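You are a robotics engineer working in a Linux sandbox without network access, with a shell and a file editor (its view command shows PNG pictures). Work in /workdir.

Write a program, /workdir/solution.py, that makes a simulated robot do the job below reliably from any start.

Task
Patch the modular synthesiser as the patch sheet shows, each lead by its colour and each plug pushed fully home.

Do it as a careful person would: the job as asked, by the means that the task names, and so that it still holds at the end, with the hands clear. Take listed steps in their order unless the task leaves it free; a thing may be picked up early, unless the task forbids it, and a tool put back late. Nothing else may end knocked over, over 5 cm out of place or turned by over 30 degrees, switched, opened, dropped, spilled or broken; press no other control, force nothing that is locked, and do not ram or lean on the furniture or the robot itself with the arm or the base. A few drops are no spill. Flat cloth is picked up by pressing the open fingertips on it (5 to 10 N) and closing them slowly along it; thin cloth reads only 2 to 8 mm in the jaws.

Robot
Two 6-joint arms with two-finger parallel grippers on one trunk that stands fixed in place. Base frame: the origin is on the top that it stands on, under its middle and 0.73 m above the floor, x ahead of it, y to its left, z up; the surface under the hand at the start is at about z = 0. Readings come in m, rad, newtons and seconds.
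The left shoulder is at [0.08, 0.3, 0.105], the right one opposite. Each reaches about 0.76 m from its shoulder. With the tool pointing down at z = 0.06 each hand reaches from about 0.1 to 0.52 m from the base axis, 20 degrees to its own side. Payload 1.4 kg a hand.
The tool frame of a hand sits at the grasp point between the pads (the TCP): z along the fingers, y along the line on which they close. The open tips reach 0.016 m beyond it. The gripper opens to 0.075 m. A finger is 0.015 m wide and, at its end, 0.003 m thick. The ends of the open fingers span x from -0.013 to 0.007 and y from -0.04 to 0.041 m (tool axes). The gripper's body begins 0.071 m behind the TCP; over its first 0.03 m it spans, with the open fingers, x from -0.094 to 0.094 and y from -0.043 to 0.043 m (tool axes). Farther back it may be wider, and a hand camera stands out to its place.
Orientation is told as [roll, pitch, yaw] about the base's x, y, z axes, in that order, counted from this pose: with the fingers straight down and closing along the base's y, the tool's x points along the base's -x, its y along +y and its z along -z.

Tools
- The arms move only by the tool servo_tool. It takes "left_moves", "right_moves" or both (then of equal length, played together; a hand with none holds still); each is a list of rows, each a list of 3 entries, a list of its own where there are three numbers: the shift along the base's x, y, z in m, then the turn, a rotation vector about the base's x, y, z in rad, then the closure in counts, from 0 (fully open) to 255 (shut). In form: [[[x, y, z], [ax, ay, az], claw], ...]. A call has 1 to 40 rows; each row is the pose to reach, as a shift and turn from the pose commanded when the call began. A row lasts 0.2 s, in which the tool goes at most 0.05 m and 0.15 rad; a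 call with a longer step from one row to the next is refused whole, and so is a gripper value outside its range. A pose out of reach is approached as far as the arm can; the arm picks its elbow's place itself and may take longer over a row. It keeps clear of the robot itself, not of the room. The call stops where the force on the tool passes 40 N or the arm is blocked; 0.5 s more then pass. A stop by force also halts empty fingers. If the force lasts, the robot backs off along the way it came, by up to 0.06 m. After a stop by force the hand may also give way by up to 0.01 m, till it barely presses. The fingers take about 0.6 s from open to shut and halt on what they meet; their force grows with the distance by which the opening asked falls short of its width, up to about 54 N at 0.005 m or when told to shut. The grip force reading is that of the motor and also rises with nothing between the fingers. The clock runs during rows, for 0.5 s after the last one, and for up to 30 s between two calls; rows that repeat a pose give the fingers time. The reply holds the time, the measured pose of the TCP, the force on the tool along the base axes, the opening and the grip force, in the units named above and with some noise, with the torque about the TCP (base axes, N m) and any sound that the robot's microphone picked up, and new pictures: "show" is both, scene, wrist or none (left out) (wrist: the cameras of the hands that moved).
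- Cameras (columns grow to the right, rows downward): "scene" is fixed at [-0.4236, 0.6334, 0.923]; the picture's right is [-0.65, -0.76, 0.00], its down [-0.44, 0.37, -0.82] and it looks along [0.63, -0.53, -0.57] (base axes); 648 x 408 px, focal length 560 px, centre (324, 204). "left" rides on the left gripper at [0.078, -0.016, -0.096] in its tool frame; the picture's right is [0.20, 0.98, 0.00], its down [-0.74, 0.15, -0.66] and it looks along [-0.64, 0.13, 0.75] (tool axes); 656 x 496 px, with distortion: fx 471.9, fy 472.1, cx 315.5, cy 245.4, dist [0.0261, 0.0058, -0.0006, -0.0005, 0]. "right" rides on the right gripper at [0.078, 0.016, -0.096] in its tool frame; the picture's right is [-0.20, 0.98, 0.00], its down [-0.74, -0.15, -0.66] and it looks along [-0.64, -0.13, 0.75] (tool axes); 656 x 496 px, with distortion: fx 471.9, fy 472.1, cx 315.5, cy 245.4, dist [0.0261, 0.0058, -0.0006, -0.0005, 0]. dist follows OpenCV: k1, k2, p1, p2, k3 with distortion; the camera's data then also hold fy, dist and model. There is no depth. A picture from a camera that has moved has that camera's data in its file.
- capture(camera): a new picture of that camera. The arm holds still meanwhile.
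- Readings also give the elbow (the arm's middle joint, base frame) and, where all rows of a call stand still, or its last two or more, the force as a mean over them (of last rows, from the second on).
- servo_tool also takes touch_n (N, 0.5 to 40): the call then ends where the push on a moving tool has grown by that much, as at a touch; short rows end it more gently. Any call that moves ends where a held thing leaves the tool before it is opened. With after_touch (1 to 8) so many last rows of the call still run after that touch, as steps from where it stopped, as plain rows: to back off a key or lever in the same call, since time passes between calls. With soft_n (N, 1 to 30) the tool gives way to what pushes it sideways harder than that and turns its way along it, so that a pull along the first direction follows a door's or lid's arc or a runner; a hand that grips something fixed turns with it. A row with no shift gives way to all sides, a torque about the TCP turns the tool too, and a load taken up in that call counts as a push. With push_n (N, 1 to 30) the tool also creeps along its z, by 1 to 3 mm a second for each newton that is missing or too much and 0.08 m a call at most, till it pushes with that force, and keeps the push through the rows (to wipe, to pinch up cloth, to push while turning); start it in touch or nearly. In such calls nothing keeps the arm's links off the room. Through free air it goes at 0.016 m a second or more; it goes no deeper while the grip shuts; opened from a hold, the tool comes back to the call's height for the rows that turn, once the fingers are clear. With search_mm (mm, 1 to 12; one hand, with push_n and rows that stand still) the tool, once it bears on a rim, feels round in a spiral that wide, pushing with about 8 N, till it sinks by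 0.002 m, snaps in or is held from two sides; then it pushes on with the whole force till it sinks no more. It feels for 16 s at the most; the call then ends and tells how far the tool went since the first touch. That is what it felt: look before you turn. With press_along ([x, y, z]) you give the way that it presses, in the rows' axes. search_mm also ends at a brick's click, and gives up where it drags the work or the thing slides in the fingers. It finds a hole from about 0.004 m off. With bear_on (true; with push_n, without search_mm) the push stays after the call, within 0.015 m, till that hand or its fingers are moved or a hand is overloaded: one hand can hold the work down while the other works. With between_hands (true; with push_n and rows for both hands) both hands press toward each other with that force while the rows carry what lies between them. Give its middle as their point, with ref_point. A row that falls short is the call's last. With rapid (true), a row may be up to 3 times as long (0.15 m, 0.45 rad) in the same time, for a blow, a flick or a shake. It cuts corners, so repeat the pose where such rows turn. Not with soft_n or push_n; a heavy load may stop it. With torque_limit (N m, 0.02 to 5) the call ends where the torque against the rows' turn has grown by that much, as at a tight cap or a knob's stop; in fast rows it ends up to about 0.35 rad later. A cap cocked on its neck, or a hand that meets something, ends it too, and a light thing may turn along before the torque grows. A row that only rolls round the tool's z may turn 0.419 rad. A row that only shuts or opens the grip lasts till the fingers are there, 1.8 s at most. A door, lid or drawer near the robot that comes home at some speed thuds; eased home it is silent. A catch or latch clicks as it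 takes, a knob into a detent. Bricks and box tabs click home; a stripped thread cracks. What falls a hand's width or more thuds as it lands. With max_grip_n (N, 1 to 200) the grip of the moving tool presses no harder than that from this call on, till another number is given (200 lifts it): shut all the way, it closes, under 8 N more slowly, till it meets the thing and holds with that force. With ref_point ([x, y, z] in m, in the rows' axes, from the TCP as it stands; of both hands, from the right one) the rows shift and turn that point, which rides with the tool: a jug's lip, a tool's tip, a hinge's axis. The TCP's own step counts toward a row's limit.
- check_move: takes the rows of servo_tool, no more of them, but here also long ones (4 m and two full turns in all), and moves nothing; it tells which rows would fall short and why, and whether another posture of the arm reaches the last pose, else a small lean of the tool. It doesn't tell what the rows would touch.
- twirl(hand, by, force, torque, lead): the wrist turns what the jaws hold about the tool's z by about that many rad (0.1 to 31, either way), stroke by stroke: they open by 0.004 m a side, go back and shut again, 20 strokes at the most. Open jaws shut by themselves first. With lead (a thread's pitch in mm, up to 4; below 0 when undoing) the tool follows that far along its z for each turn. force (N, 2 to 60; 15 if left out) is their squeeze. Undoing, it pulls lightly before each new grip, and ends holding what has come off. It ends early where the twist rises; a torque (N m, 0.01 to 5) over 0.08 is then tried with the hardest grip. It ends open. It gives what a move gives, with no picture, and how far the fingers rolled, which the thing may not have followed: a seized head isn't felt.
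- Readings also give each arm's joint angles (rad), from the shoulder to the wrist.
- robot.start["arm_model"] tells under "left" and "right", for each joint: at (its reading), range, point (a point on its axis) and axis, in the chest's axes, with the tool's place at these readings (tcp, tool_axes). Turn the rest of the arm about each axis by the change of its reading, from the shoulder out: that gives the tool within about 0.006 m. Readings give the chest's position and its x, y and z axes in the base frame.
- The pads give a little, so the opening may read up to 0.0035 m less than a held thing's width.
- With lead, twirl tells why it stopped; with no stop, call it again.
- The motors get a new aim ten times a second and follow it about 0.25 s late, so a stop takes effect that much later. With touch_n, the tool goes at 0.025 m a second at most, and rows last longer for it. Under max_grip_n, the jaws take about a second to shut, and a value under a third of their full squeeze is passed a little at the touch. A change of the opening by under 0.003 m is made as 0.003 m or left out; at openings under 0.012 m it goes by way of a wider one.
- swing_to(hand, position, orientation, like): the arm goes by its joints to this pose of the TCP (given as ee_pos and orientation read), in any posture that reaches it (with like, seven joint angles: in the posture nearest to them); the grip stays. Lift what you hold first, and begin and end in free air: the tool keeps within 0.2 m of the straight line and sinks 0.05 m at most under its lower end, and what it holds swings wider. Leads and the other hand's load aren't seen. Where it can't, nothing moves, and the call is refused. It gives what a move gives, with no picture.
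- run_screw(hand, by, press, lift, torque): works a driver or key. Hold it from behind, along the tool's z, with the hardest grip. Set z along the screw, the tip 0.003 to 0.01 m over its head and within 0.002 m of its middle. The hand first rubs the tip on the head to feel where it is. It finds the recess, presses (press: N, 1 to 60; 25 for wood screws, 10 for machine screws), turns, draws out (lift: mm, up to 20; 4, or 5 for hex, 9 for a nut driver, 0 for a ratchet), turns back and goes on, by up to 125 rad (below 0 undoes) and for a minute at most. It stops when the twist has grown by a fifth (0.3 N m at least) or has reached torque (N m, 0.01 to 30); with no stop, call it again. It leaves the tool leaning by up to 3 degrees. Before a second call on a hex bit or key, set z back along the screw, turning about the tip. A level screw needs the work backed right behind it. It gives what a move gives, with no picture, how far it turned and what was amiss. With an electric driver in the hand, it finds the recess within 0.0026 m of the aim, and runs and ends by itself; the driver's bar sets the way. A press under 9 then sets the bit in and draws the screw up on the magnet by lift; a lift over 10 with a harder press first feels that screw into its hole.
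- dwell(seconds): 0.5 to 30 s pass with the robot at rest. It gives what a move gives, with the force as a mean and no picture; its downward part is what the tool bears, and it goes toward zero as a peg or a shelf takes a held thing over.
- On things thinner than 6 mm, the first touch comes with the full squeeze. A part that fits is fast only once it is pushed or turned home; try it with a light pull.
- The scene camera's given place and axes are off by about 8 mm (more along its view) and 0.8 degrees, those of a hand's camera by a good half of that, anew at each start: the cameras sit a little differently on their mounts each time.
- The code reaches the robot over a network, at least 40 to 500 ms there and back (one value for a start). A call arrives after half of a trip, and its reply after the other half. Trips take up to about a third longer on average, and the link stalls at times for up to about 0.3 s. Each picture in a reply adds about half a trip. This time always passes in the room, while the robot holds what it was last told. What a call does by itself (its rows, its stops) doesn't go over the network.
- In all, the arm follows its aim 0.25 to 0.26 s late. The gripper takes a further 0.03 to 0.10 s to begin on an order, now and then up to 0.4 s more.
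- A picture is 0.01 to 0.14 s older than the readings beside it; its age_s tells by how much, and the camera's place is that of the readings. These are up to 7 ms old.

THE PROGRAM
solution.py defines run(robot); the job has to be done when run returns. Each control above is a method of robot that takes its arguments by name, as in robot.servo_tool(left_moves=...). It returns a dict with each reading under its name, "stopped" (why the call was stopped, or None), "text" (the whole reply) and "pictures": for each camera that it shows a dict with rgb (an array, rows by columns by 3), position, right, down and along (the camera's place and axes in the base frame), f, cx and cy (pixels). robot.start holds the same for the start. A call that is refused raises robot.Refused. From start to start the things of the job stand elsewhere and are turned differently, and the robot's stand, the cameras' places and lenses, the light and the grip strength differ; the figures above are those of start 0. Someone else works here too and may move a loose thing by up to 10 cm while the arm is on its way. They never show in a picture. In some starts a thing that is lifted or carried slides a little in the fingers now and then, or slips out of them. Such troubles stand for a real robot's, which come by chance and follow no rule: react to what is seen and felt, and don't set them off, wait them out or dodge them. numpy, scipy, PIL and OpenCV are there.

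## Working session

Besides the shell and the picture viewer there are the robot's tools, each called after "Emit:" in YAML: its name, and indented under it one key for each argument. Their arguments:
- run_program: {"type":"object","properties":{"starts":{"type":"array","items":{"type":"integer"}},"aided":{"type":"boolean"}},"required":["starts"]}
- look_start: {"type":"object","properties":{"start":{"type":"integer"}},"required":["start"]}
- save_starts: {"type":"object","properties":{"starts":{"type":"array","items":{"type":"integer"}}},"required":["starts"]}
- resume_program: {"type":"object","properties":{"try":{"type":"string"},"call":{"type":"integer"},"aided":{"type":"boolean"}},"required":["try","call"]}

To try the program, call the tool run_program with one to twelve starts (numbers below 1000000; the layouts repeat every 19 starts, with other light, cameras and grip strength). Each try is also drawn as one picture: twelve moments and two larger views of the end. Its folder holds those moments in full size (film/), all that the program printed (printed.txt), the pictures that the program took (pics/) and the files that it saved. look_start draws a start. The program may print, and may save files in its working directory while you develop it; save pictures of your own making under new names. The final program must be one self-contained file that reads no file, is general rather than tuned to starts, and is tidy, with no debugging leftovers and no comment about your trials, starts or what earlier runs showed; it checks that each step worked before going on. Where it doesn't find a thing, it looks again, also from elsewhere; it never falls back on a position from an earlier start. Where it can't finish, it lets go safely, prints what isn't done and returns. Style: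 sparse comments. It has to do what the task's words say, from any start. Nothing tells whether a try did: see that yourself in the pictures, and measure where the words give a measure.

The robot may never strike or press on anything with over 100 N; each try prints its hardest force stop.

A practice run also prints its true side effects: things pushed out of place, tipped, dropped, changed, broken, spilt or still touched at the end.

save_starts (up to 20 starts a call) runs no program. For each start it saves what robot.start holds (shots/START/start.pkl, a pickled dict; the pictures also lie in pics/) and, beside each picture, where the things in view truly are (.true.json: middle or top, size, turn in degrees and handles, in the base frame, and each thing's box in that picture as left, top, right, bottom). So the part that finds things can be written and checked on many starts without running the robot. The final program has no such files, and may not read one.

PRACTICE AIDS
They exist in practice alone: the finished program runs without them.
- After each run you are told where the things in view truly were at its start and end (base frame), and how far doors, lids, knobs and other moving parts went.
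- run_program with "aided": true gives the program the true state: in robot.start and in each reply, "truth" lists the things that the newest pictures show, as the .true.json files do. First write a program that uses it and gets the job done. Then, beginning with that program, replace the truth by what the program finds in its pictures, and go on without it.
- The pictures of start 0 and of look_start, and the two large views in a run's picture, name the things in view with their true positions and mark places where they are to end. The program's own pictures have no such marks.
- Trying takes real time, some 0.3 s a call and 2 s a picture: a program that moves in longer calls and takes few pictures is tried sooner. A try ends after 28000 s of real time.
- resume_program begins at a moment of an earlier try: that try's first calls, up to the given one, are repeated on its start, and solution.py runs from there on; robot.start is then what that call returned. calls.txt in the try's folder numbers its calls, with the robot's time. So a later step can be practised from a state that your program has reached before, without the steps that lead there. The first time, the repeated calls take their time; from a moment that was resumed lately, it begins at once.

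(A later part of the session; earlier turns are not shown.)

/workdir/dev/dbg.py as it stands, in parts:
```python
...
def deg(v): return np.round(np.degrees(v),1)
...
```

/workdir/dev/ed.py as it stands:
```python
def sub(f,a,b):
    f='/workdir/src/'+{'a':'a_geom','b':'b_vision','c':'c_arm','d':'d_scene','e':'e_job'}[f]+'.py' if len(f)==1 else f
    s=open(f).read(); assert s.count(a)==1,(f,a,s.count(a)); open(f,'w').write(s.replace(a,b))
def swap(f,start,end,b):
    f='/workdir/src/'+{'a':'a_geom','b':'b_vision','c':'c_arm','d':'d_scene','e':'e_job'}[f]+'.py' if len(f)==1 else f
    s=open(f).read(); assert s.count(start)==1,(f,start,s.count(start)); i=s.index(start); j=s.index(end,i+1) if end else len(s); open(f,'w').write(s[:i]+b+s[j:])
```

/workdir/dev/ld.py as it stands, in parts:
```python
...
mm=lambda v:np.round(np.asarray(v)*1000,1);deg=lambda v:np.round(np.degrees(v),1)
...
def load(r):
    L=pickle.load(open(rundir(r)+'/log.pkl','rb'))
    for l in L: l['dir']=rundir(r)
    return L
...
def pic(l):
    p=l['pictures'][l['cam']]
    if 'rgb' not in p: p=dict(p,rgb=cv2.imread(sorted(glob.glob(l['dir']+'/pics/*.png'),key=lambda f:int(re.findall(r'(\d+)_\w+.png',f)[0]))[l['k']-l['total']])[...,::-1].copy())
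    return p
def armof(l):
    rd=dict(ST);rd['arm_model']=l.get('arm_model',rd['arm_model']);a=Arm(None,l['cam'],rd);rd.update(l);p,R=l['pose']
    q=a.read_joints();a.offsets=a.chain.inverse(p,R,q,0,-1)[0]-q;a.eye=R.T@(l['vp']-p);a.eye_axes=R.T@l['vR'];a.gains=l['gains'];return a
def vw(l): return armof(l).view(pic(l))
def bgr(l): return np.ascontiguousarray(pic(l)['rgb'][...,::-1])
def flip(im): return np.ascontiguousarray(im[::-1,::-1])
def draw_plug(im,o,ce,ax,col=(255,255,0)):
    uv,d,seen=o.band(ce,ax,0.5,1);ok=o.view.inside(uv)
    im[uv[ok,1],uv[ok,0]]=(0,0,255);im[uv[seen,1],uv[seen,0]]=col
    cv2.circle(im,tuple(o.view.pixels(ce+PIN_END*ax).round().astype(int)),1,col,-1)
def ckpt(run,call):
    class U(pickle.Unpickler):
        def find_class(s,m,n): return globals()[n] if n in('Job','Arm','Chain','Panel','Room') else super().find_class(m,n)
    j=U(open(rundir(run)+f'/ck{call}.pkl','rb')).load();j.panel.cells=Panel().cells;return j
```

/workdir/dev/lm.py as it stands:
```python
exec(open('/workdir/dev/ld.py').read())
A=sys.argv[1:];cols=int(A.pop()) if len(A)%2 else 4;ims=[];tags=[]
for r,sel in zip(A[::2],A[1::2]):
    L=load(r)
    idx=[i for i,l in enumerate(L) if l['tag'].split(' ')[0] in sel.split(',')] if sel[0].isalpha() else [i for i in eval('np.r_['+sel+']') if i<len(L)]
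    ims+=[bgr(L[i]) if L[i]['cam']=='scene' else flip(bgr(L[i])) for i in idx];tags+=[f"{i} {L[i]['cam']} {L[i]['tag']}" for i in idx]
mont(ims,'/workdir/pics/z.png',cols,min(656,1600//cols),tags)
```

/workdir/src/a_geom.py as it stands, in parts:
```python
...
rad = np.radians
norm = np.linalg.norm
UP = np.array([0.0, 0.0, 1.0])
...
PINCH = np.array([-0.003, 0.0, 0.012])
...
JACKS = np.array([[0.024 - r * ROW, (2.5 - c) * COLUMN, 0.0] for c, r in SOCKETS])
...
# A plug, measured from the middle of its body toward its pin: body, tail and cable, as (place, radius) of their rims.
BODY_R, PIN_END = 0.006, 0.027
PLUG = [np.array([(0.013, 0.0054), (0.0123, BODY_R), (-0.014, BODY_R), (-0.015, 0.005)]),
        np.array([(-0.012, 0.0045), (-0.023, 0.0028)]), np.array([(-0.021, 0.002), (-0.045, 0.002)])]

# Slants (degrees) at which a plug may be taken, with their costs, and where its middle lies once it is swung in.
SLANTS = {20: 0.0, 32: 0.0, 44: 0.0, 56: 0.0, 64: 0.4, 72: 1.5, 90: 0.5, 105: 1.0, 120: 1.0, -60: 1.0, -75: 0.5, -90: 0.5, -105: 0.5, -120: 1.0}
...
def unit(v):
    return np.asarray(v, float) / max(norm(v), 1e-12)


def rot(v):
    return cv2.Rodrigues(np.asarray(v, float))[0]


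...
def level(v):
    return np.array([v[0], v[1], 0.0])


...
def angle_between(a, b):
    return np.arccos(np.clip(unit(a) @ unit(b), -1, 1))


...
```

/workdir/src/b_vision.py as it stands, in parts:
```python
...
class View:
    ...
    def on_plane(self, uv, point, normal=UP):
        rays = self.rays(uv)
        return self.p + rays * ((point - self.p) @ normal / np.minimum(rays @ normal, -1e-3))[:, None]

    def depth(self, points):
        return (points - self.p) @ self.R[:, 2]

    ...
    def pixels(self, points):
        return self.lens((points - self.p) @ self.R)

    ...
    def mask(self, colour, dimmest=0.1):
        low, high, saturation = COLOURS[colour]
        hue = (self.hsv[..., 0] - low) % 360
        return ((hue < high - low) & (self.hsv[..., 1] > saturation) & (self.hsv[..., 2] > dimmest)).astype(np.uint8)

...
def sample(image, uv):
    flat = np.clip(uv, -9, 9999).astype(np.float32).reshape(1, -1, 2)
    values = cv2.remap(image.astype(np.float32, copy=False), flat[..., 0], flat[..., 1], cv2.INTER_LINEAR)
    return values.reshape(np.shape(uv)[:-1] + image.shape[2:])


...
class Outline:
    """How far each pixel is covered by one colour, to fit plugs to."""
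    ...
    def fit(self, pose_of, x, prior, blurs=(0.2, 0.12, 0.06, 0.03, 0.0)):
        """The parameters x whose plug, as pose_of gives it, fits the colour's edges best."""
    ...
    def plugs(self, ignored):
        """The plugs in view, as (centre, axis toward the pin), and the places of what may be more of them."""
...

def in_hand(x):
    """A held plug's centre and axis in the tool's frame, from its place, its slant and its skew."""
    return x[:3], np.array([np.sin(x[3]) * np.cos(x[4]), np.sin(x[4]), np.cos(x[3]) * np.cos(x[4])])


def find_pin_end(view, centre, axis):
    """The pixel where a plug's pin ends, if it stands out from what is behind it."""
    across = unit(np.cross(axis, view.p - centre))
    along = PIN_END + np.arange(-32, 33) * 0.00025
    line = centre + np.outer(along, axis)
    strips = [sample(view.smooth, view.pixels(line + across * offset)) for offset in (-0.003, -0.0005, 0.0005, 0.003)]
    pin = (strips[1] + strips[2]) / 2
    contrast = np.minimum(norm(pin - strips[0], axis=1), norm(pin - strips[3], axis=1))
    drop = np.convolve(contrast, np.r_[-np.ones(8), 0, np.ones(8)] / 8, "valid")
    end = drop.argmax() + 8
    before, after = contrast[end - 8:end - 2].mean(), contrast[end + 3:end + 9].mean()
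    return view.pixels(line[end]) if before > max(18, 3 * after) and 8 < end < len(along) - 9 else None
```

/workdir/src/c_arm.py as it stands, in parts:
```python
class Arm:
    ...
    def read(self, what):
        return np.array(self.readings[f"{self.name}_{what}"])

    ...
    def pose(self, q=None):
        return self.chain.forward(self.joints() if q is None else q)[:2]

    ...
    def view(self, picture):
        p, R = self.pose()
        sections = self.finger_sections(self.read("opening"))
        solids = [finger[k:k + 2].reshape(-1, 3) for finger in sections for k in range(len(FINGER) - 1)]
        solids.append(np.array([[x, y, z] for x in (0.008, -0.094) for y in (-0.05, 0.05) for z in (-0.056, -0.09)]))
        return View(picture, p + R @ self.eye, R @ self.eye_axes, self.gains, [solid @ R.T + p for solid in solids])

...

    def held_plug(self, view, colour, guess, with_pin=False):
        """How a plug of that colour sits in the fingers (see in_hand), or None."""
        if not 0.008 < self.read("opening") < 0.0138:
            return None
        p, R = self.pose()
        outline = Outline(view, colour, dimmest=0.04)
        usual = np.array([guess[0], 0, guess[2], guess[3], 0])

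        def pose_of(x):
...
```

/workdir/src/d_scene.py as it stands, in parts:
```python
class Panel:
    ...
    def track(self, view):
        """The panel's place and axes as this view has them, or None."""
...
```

Emit:
resume_program:
  try: "019_start9"
  call: 136

```text
start 9: the program ran to its end; ended at 270 s after 27 calls; force stops 0; side effects: none; picture: runs/022_start9/film.png
truly, at the start (base frame, m): red patch lead middle [0.552, 0.393, 0.003]; red patch plug middle [0.518, 0.302, 0.006], turned 159.0 degrees; red patch plug middle [0.557, 0.287, 0.006], turned 159.0 degrees; yellow patch lead middle [0.597, -0.347, 0.003]; yellow patch plug middle [0.603, -0.245, 0.006], turned 165.0 degrees; yellow patch plug middle [0.644, -0.256, 0.006], turned 165.0 degrees; blue patch lead middle [0.524, -0.392, 0.003]; blue patch plug middle [0.502, -0.292, 0.006], turned -179.0 degrees; blue patch plug middle [0.544, -0.292, 0.006], turned -179.0 degrees; green patch lead middle [0.424, 0.384, 0.003]; green patch plug middle [0.429, 0.282, 0.006], turned -166.0 degrees; green patch plug middle [0.469, 0.292, 0.006], turned -166.0 degrees; orange patch lead middle [0.418, -0.353, 0.003]; orange patch plug middle [0.426, -0.251, 0.006], turned 164.0 degrees; orange patch plug middle [0.466, -0.262, 0.006], turned 164.0 degrees; purple patch lead middle [0.6, 0.46, 0.003]
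truly, at the end (base frame, m): red patch lead middle [0.552, 0.393, 0.003]; red patch plug middle [0.518, 0.302, 0.006], turned 159.0 degrees; red patch plug middle [0.557, 0.287, 0.006], turned 159.0 degrees; yellow patch lead middle [0.597, -0.347, 0.003]; yellow patch plug middle [0.603, -0.245, 0.006], turned 165.0 degrees; yellow patch plug middle [0.644, -0.256, 0.006], turned 165.0 degrees; blue patch lead middle [0.524, -0.392, 0.003]; blue patch plug middle [0.502, -0.292, 0.006], turned -179.0 degrees; blue patch plug middle [0.544, -0.292, 0.006], turned -179.0 degrees; green patch lead middle [0.293, -0.052, 0.087]; green patch plug middle [0.302, -0.102, 0.063], turned 113.0 degrees; green patch plug middle [0.295, 0.053, 0.063], turned 119.0 degrees; orange patch lead middle [0.418, -0.353, 0.003]; orange patch plug middle [0.426, -0.251, 0.006], turned 164.0 degrees; orange patch plug middle [0.466, -0.262, 0.006], turned 164.0 degrees; purple patch lead middle [0.6, 0.46, 0.003]
```

```bash
cd /workdir && python3 dev/lm.py 022 0:12 4
```

```text
(no output)
```

View /workdir/pics/z.png

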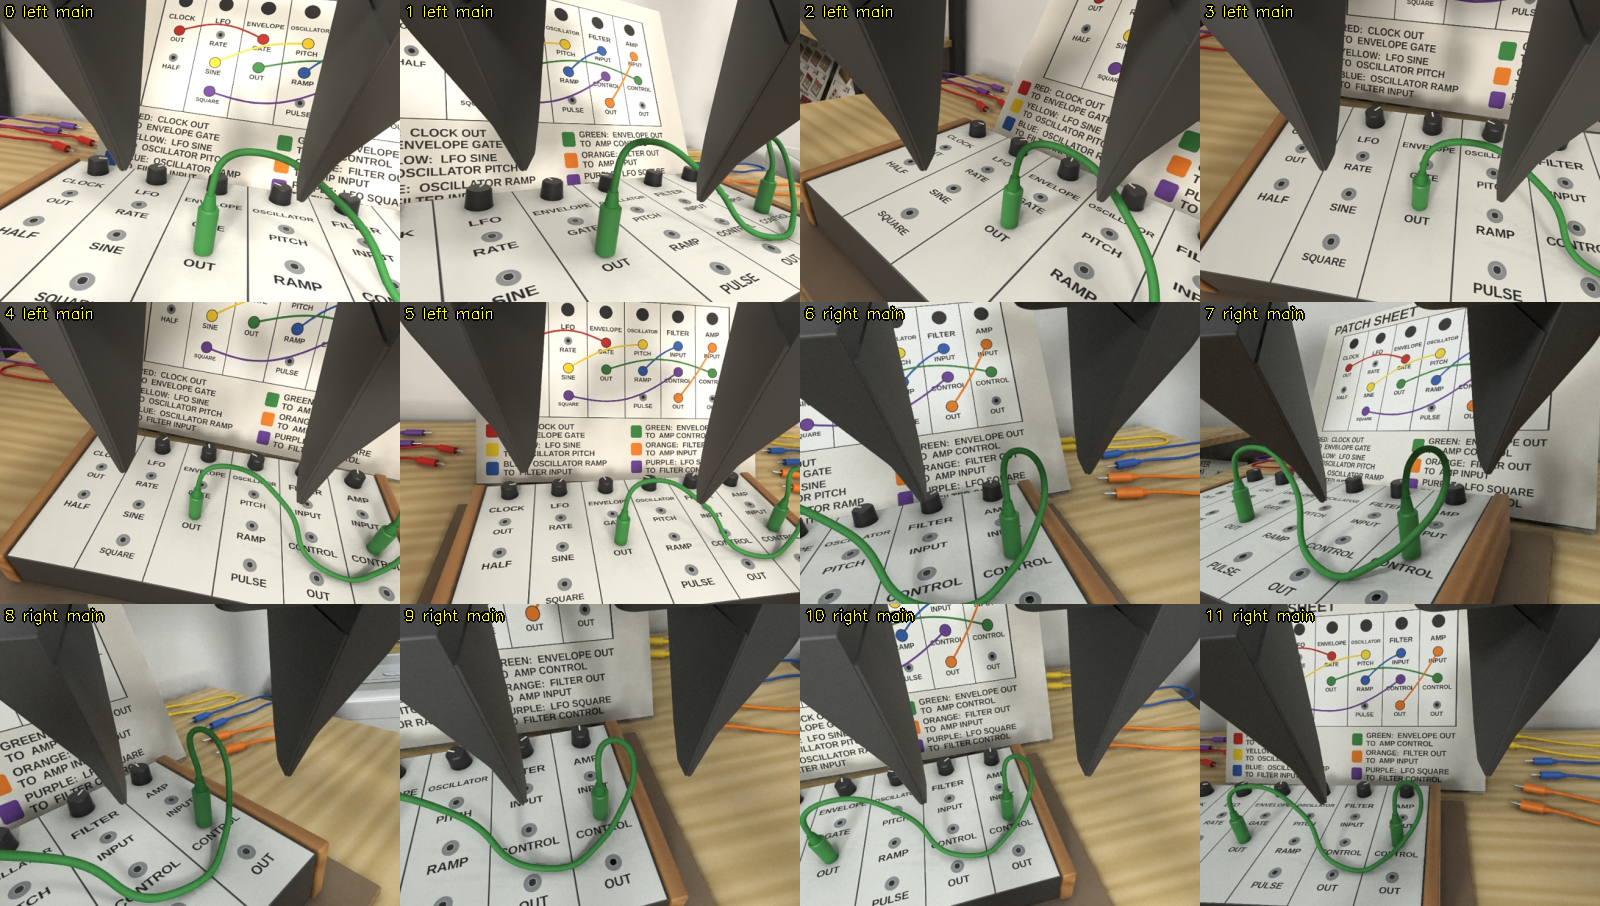

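```bash
cd /workdir && cat > dev/t26.py <<'E'
exec(open('/workdir/dev/ld.py').read())
P0=[p.copy() for p in PLUG];L=load('022');j=ckpt('019_start9',136)
for i in (0,1,2,3,4,5,8,9):
    v=vw(L[i]);o=Outline(v,'green');PLUG[:]=P0;f=j.panel.track(v)
    if not f: print(i,None);continue
    p,R=f;J=p+R@JACKS[6 if i<6 else 14];ce=J+0.013*R[:,2];ax=-R[:,2];ac=unit(np.cross(ax,v.p-ce))
    def pose_of(x):
        PLUG[:]=[P0[0]*[1,x[2]]+np.array([[x[3],0],[x[3],0],[-x[4],0],[-x[4],0]]),P0[1]*[1,x[6]]-np.array([[x[4],0],[x[5],0]]),P0[2]]
        return ce+x[0]*ac,unit(ax+x[1]*ac)
    g=np.r_[0,0,1,0,0,0,1.]
    x=o.fit(pose_of,g,lambda x:(x-g),blurs=(0.06,0.03,0,0,0));PLUG[:]=P0
    y=o.fit(lambda y:(ce+y[:3],unit(ax+np.r_[y[3:],0])),np.zeros(5),lambda y:y)
    print(i,round(v.depth(ce),3),deg(angle_between(ce-v.p,ax)),'side',mm(x[0]),deg(x[1]),'r',x[[2,6]].round(3),'front rear tail',mm(x[3:6]),'free: along ray',mm(y[:3]@unit(ce-v.p)),deg(y[3:]))
E
python3 dev/t26.py
```

```text
0 0.162 55.7 side -0.3 0.7 r [0.975 0.984] front rear tail [0.3 0.3 0.6] free: along ray 2.9 [-5.8  0.1]
1 0.158 60.7 side -0.0 0.6 r [0.974 1.002] front rear tail [0.4 0.2 0.5] free: along ray 2.3 [-5.3  4.4]
2 0.178 50.3 side -0.3 0.8 r [0.964 0.994] front rear tail [0.5 0.3 0.1] free: along ray 5.7 [-5.4 -2.9]
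3 0.194 33.7 side -0.2 0.8 r [0.958 1.319] front rear tail [ 0.3  0.9 -1.8] free: along ray 6.8 [-4.7  0.3]
4 0.251 37.7 side -0.2 0.6 r [0.966 0.965] front rear tail [0.4 0.8 1. ] free: along ray 8.7 [-5.2  0.1]
5 0.255 46.2 side -0.2 0.8 r [0.966 1.005] front rear tail [0.4 0.3 0.6] free: along ray 8.9 [-5.5  2.5]
8 0.189 50.6 side 0.2 -0.1 r [0.954 1.012] front rear tail [0.6 0.3 0.4] free: along ray 8.1 [-8.   5.7]
9 0.203 32.9 side -0.0 0.9 r [0.937 1.325] front rear tail [ 0.7  1.7 -0.9] free: along ray 9.4 [-6.9  1.8]
```

```bash
cd /workdir && cat > dev/t27.py <<'E'
exec(open('/workdir/dev/ld.py').read())
S=[]
for run,items in (('020_start9',((15,'green'),(23,'orange'),(31,'red'))),('020_start3',((15,'green'),(23,'orange'),(25,'red'))),('020_start14',((17,'green'),(25,'orange'),(33,'red'))),('019_start9',((21,'green'),(54,'blue')))):
  L=load(run)
  for i,c in items:
    v=vw(L[i]);o=Outline(v,c);ce,ax=min(o.plugs(0*v.hand)[0],key=lambda p:norm(p[0]-L[i]['pose'][0]))
    S.append((o,v.on_plane(v.pixels(ce),0.007*UP)[0],unit(level(ax))))
L=load('022');j=ckpt('019_start9',136)
for i in (0,1,2,3,4,5,8):
    v=vw(L[i]);p,R=j.panel.track(v);S.append((Outline(v,'green'),p+R@JACKS[6 if i<6 else 14]+0.013*R[:,2],-R[:,2]))
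for r,f,b,c in ((5.8,12.9,14.7,0.2),(5.8,12.7,14.5,0.1),(5.75,12.7,14.5,0.0)):
    PLUG[0]=np.array([(f,r-c),(f-c,r),(c-b,r),(-b,r-c)])/1000;out=[]
    for o,ce,ax in S:
        ray=unit(ce-o.view.p);ac=unit(np.cross(ax,ray));dp=np.cross(ac,ax)
        y=o.fit(lambda y:(ce+y[:3],unit(ax+y[3]*dp+y[4]*ac)),np.zeros(5),lambda y:y);out.append((mm(y[:3]@ray),deg(y[3])))
    print(r,f,b,c);print(np.array(out).T)
E
python3 dev/t27.py
```

```text
5.8 12.9 14.7 0.2
[[ 4.7  2.1  5.1  3.1  3.8  3.   2.2  3.3  5.5  3.3  3.9 -1.5 -1.4  0.7  0.5  0.2  0.9  2.7]
 [ 1.  -9.6  6.5 -3.5 -9.9 -5.5 -5.4  1.6 -3.8  6.7 -9.3  0.9  0.6 -0.4 -1.2 -0.8 -0.8 -3.2]]
5.8 12.7 14.5 0.1
[[  4.4   1.3   4.4   2.9   3.2   2.9   2.    2.4   4.7   2.9   3.1  -1.7  -1.5   0.5   0.4   0.1   0.7   2.5]
 [  1.4 -10.7   5.4  -3.   -4.6  -4.2  -4.9   1.8  -3.6   8.7 -10.2   0.4  -0.3  -0.8  -1.5  -1.1  -1.2  -3.7]]
5.75 12.7 14.5 0.0
[[  3.2   0.8   3.9   1.6   2.5   1.4   0.5   2.1   3.7   2.2   2.6  -2.8  -2.6  -0.8  -1.2  -1.9  -1.3   1.1]
 [ -0.1 -11.5   5.8  -4.5 -10.7  -6.8  -6.5  -4.8  -8.1   6.9 -10.    1.8   1.8   0.4  -0.7  -0.3   0.   -2.2]]
```

```bash
cd /workdir && python3 - <<'E'
exec(open('dev/ed.py').read())
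swap('a','BODY_R, PIN_END =','# Slants','''BODY_R, PIN_END = 0.0058, 0.0268
PLUG = np.array([[(0.0128, BODY_R), (-0.0146, BODY_R)], [(-0.012, 0.0045), (-0.023, 0.0028)], [(-0.021, 0.002), (-0.045, 0.002)]])

''')
E
cat > dev/t28.py <<'E'
exec(open('/workdir/dev/ld.py').read())
ims=[]
for run,i,c,a in (('020_start9',24,'orange',60),('020_start9',26,'orange',60),('020_start14',20,'green',90),('020_start14',22,'green',50),('020_start3',20,'green',50),('020_start3',26,'red',75),('019_start9',47,'green',34),('020_start9',36,'red',54)):
    l=load(run)[i];arm=armof(l);v=arm.view(pic(l));o=Outline(v,c,0.04)
    t=time.time();x=arm.held_plug(v,c,np.r_[PINCH,rad(a),0],True);print(c,x is not None and (mm(x[:3]),deg(x[3:])),round(time.time()-t,2))
    im=(255*(bgr(l)/255)**0.6).astype(np.uint8);p,R=arm.pose()
    if x is not None: ce,ax=in_hand(x);draw_plug(im,o,p+R@ce,R@ax)
    m=np.dstack([o.cover*255,o.cover*255,np.maximum(o.cover*255,~o.known*120)]).astype(np.uint8)
    ims.append(np.vstack([flip(k[90:350,220:420]) for k in(im,m)]))
cv2.imwrite('pics/z.png',np.hstack(ims))
E
python3 dev/t28.py
```

```text
orange (array([-6. , -0.5, 13. ]), array([64.5,  1. ])) 0.13
orange (array([ 6.2,  0.6, -6. ]), array([94. ,  1.5])) 0.24
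green False 0.2
green False 0.21
green (array([ 5.5, -1.2, -2.1]), array([100.3,  -1. ])) 0.21
red (array([ 7.4, -1.3, -4.1]), array([104. ,  -1.6])) 0.22
green (array([18.6, -4.5, -3.9]), array([-1.3,  2.7])) 0.3
red (array([-0.6,  0.2, 12.8]), array([75.7, -2.5])) 0.2
```

View /workdir/pics/z.png

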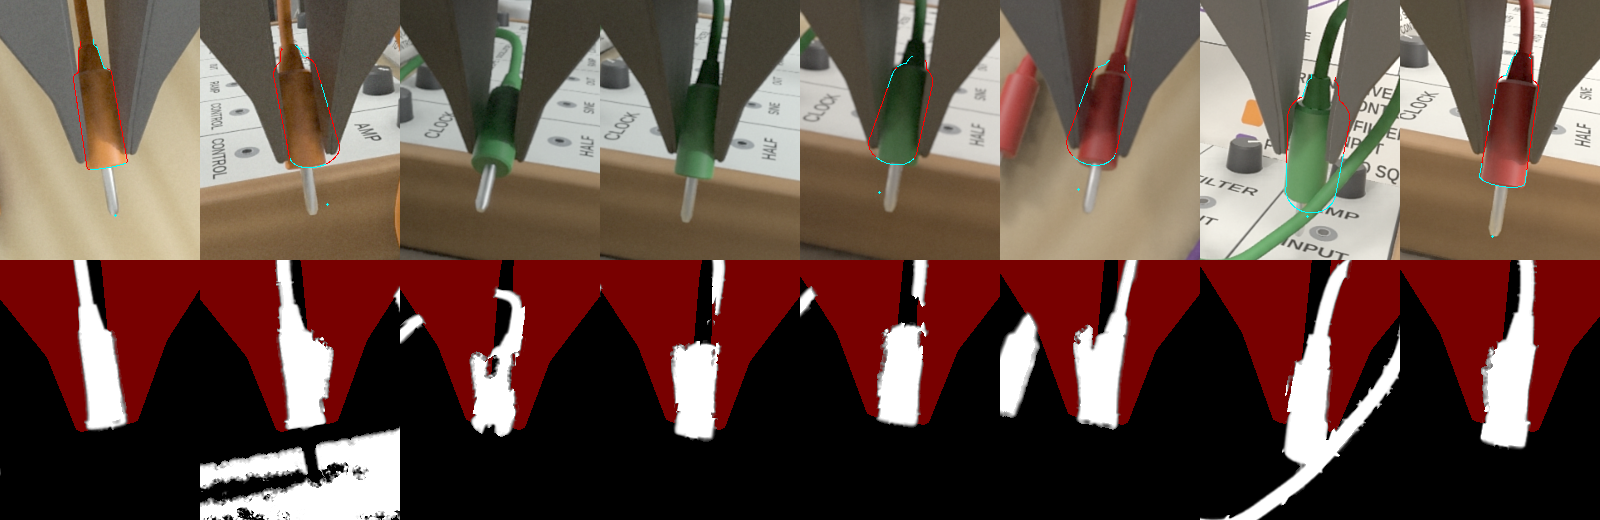

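```bash
cd /workdir && python3 - <<'E'
exec(open('dev/ed.py').read())
sub('b','''    flat = np.clip(uv, -9, 9999).astype(np.float32).reshape(1, -1, 2)
''','''    flat = np.clip(uv, -9, 9999).astype(np.float32).reshape(-1, *np.atleast_2d(uv).shape[-2:])
''')
swap('b','def in_hand(x):',None,'''def in_hand(x):
    """A held plug's centre and axis in the tool's frame, from its place, its slant and its skew."""
    slant, skew = x[..., 3], x[..., 4]
    return x[..., :3], np.stack([np.sin(slant) * np.cos(skew), np.sin(skew), np.cos(slant) * np.cos(skew)], -1)


def plug_edges():
    """Points on a plug's edges: along, across and toward the camera, the normal along and across, and a weight."""
    half = [(s, 1.75, 0, 0, 1, 1.0) for s in np.linspace(18, 24, 5)] + [(s, 1.75, 0, 0, 1, -0.7) for s in (27.5, 29, 30.5)]
    half += [(26.7, 0.3, 0, 1, 0, 2.5), (25.9, 1.15, 0, 0.5, 0.87, 1.5)]
    half += [(s, 5.8, 0, 0, 1, 0.6) for s in np.linspace(-13, 12, 12)] + [(s, 6.35 + 0.155 * s, 0, 0, 1, 0.5) for s in (-17.5, -19.5, -21.5)]
    half += [(s, r, np.sqrt(5.8 ** 2 - r ** 2), np.sign(s), 0, weight) for s, weight in ((-14.6, 0.8), (12.8, 1.0)) for r in np.linspace(2.4, 5.2, 5)]
    return np.vstack([np.array(half) * [0.001, 0.001 * side, 0.001, 1, side, 1] for side in (1, -1)])


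def edge_strengths(view, image, centre, axis):
    """For many poses of a plug, how much the image's channels step across each point of its edges."""
    along, aside, toward, forward, sideways, _ = plug_edges().T[..., None]
    centre, axis = centre[:, None], axis[:, None]
    across = np.cross(axis, view.p - centre)
    across /= norm(across, axis=2, keepdims=True)
    face_seen = ((view.p - centre) * axis).sum(2, keepdims=True) > along
    points = centre + along * axis + aside * across + toward * np.where(face_seen & (along > 0), -1, 1) * np.cross(across, axis)
    step = 0.0004 * (forward * axis + sideways * across)
    return sample(image, view.pixels(points - step)) - sample(image, view.pixels(points + step))
''')
swap('c','    def held_plug(',None,'''    def holds_plug(self):
        return 0.009 < self.read("opening") < 0.0128

    def held_plug(self, view, colour, guess):
        """How a plug of that colour sits in the fingers (see in_hand), or None."""
        p, R = self.pose()
        edges = plug_edges()
        front = (edges[:, 0] > 0) & (edges[:, 2] > 0)
        image = np.dstack([np.sqrt(view.smooth), cv2.blur(view.mask(colour, 0.04).astype(np.float32), (3, 3))])
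        spread = np.diag([0.0025, 0.0005, 0.005, 0.14, 0.018])
        spread[:3, :3] = spread[:3, :3] @ rot([0, -guess[3], 0])
        random = np.random.default_rng(0)
        trials = 1.3 * random.normal(size=(2500, 5))
        for width in 0.5 * 0.72 ** np.arange(11):
            centre, axis = in_hand(guess + trials @ spread)
            steps = edge_strengths(view, image, p + centre @ R.T, axis @ R.T)
            strengths = 1 - 1.5 / (1.5 + norm(steps[..., :3], axis=2))
            scores = strengths @ edges[:, 5] + 0.5 * steps[:, front, 3].sum(1) - 0.15 * (trials ** 2).sum(1)
            order = np.argsort(-scores)
            best = trials[order[:25]]
            trials = np.vstack([best, np.repeat(best, 24, axis=0) + width * random.normal(size=(600, 5)) * random.random((600, 5))
                                + 0.7 * (random.choice(best, 600) - random.choice(best, 600)) * (width < 0.3)])
        pin = strengths[order[0], (edges[:, 0] > 0.015) & (edges[:, 5] > 0)].mean()
        self.dbg=round(scores[order[0]],1),round(pin,2),round(steps[order[0], front, 3].mean(),2),round(strengths[order[0],front].mean(),2) #DBG
        return guess + best[0] @ spread if self.holds_plug() else None
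''')
E
cat > dev/t28.py <<'E'
exec(open('/workdir/dev/ld.py').read())
def show_hold(l,arm,v,x,c):
    im=cv2.resize((255*(bgr(l)/255)**0.6).astype(np.uint8)[60:330,255:385],None,fx=1.5,fy=1.5);p,R=arm.pose()
    if x is not None:
        ce,ax=in_hand(x);ce=p+R@ce;ax=R@ax;e=plug_edges();ac=unit(np.cross(ax,v.p-ce));sg=np.where(((v.p-ce)@ax>e[:,0])&(e[:,0]>0),-1,1)
        uv=(v.pixels(ce+e[:,:1]*ax+e[:,1:2]*ac+(e[:,2]*sg)[:,None]*np.cross(ac,ax))-[255,60]+0.5)*1.5-0.5
        for u in uv: cv2.circle(im,tuple(u.round().astype(int)),1,(255,255,0),-1)
    return flip(im)
def true_slant(l,c):
    p,R=l['pose'];T=[t for t in l.get('truth') or [] if t['name']==c+' patch plug' and norm(t['centre']-p)<0.05]
    if not T: return np.nan
    t=min(T,key=lambda t:norm(t['centre']-p));al=np.arange(0,120.,0.5);tilt=np.degrees(np.arccos(-(R[2,0]*np.sin(rad(al))+R[2,2]*np.cos(rad(al)))));k=tilt.argmin()
    return al[k+abs(tilt[k:]-t['tilt']).argmin()]
if __name__=='__main__':
  ims=[]
  for run,items in (('020_start9',[(16,'green',90),(18,'green',90),(20,'green',60),(24,'orange',60),(26,'orange',60),(28,'orange',50),(32,'red',72),(36,'red',50)]),('020_start14',[(18,'green',90),(20,'green',90),(22,'green',45),(26,'orange',64),(30,'orange',40),(38,'red',55)]),('020_start3',[(16,'green',90),(20,'green',50),(26,'red',75),(30,'red',50)]),('019_start9',[(22,'green',56),(27,'green',50),(42,'green',64),(45,'green',30),(46,'green',30),(47,'green',30)])):
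    L=load(run)
    for i,c,a in items:
        l=L[i];arm=armof(l);v=arm.view(pic(l))
        t=time.time();x=arm.held_plug(v,c,np.r_[-0.002,0,0.014+0.006*(i>40 and run[:3]=='019'),rad(a),0]);print(run,i,c,x is not None and f'{mm(x[:3])} {deg(x[3:])}',true_slant(l,c),*arm.dbg,round(time.time()-t,2))
        ims.append(show_hold(l,arm,v,x,c))
  cv2.imwrite('pics/z.png',np.vstack([np.hstack(ims[k:k+8]) for k in(0,8,16)]))
E
python3 dev/t28.py
```

```text
020_start9 16 green [-6.1  0.9 16.3] [87.  -0.7] 89.5 33.9 0.6 0.68 0.75 0.14
020_start9 18 green [-6.2  0.9 16.8] [83.6 -0.2] 89.5 32.7 0.84 0.0 0.61 0.12
020_start9 20 green [-4.3  0.7 14.2] [62.5  0.4] 67.5 33.4 0.81 0.01 0.4 0.12
020_start9 24 orange [-5.5 -0.2 12.4] [52.   0.3] 54.0 32.1 0.54 0.78 0.65 0.12
020_start9 26 orange [-5.8 -0.3 13.1] [55.9  0.7] 54.0 38.1 0.74 0.79 0.83 0.12
020_start9 28 orange [-4.5 -0.1 11.7] [50.   0.1] 54.0 32.5 0.76 0.38 0.54 0.12
020_start9 32 red [-2.5  0.3 17. ] [74.7 -0.7] 72.0 30.8 0.52 0.09 0.72 0.12
020_start9 36 red [-2.4  0.4 16.6] [55.5 -0.6] 54.5 38.6 0.8 0.81 0.58 0.12
020_start14 18 green [-2.9  0.7 13.3] [89.  -0.2] 89.5 33.0 0.63 0.56 0.73 0.12
020_start14 20 green [-2.8  0.9 13.7] [87.2 -0.5] 89.0 30.0 0.82 0.0 0.4 0.12
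020_start14 22 green [-1.3  0.4 12.5] [56.3 -0.6] 53.5 34.5 0.73 0.71 0.58 0.13
020_start14 26 orange [-2.1 -0.7 15.6] [58.3  0.1] 64.5 33.9 0.58 0.83 0.56 0.13
020_start14 30 orange [-1.5 -0.6 14.9] [49.   0.7] 48.0 32.9 0.71 0.02 0.66 0.13
020_start14 38 red [-0.3  0.3 18.4] [59.9  0.4] 64.0 32.9 0.77 0.72 0.5 0.12
020_start3 16 green [-7.1  1.  15.4] [88.4 -1.2] 89.5 32.1 0.62 0.51 0.73 0.12
020_start3 20 green [-3.7  0.6 11.5] [55.9 -0.6] 54.0 34.8 0.75 0.78 0.48 0.13
020_start3 26 red [-6.7  0.6 18.1] [72.3 -0.7] 70.5 26.2 0.52 0.0 0.69 0.12
020_start3 30 red [-4.6  0.2 14.5] [52.  -0.4] 50.0 33.2 0.74 0.8 0.47 0.12
019_start9 22 green [-3.   0.5 15. ] [53.9 -0.3] 55.5 34.3 0.55 0.84 0.72 0.12
019_start9 27 green [-1.9  0.1 13.6] [56.  0.] 54.5 36.7 0.56 0.79 0.76 0.12
019_start9 42 green [ 2.4  1.  21.9] [57.8  1.5] 56.0 35.8 0.63 0.82 0.66 0.12
019_start9 45 green [-2.9  0.7 25. ] [34.6  0.4] 31.5 38.1 0.7 0.64 0.72 0.13
019_start9 46 green [-2.9  0.6 25.2] [34.5  0.8] 31.5 37.0 0.71 0.63 0.73 0.12
019_start9 47 green [-1.2  0.3 21.3] [47.2 -0.2] 35.5 28.1 0.56 0.27 0.52 0.12
```

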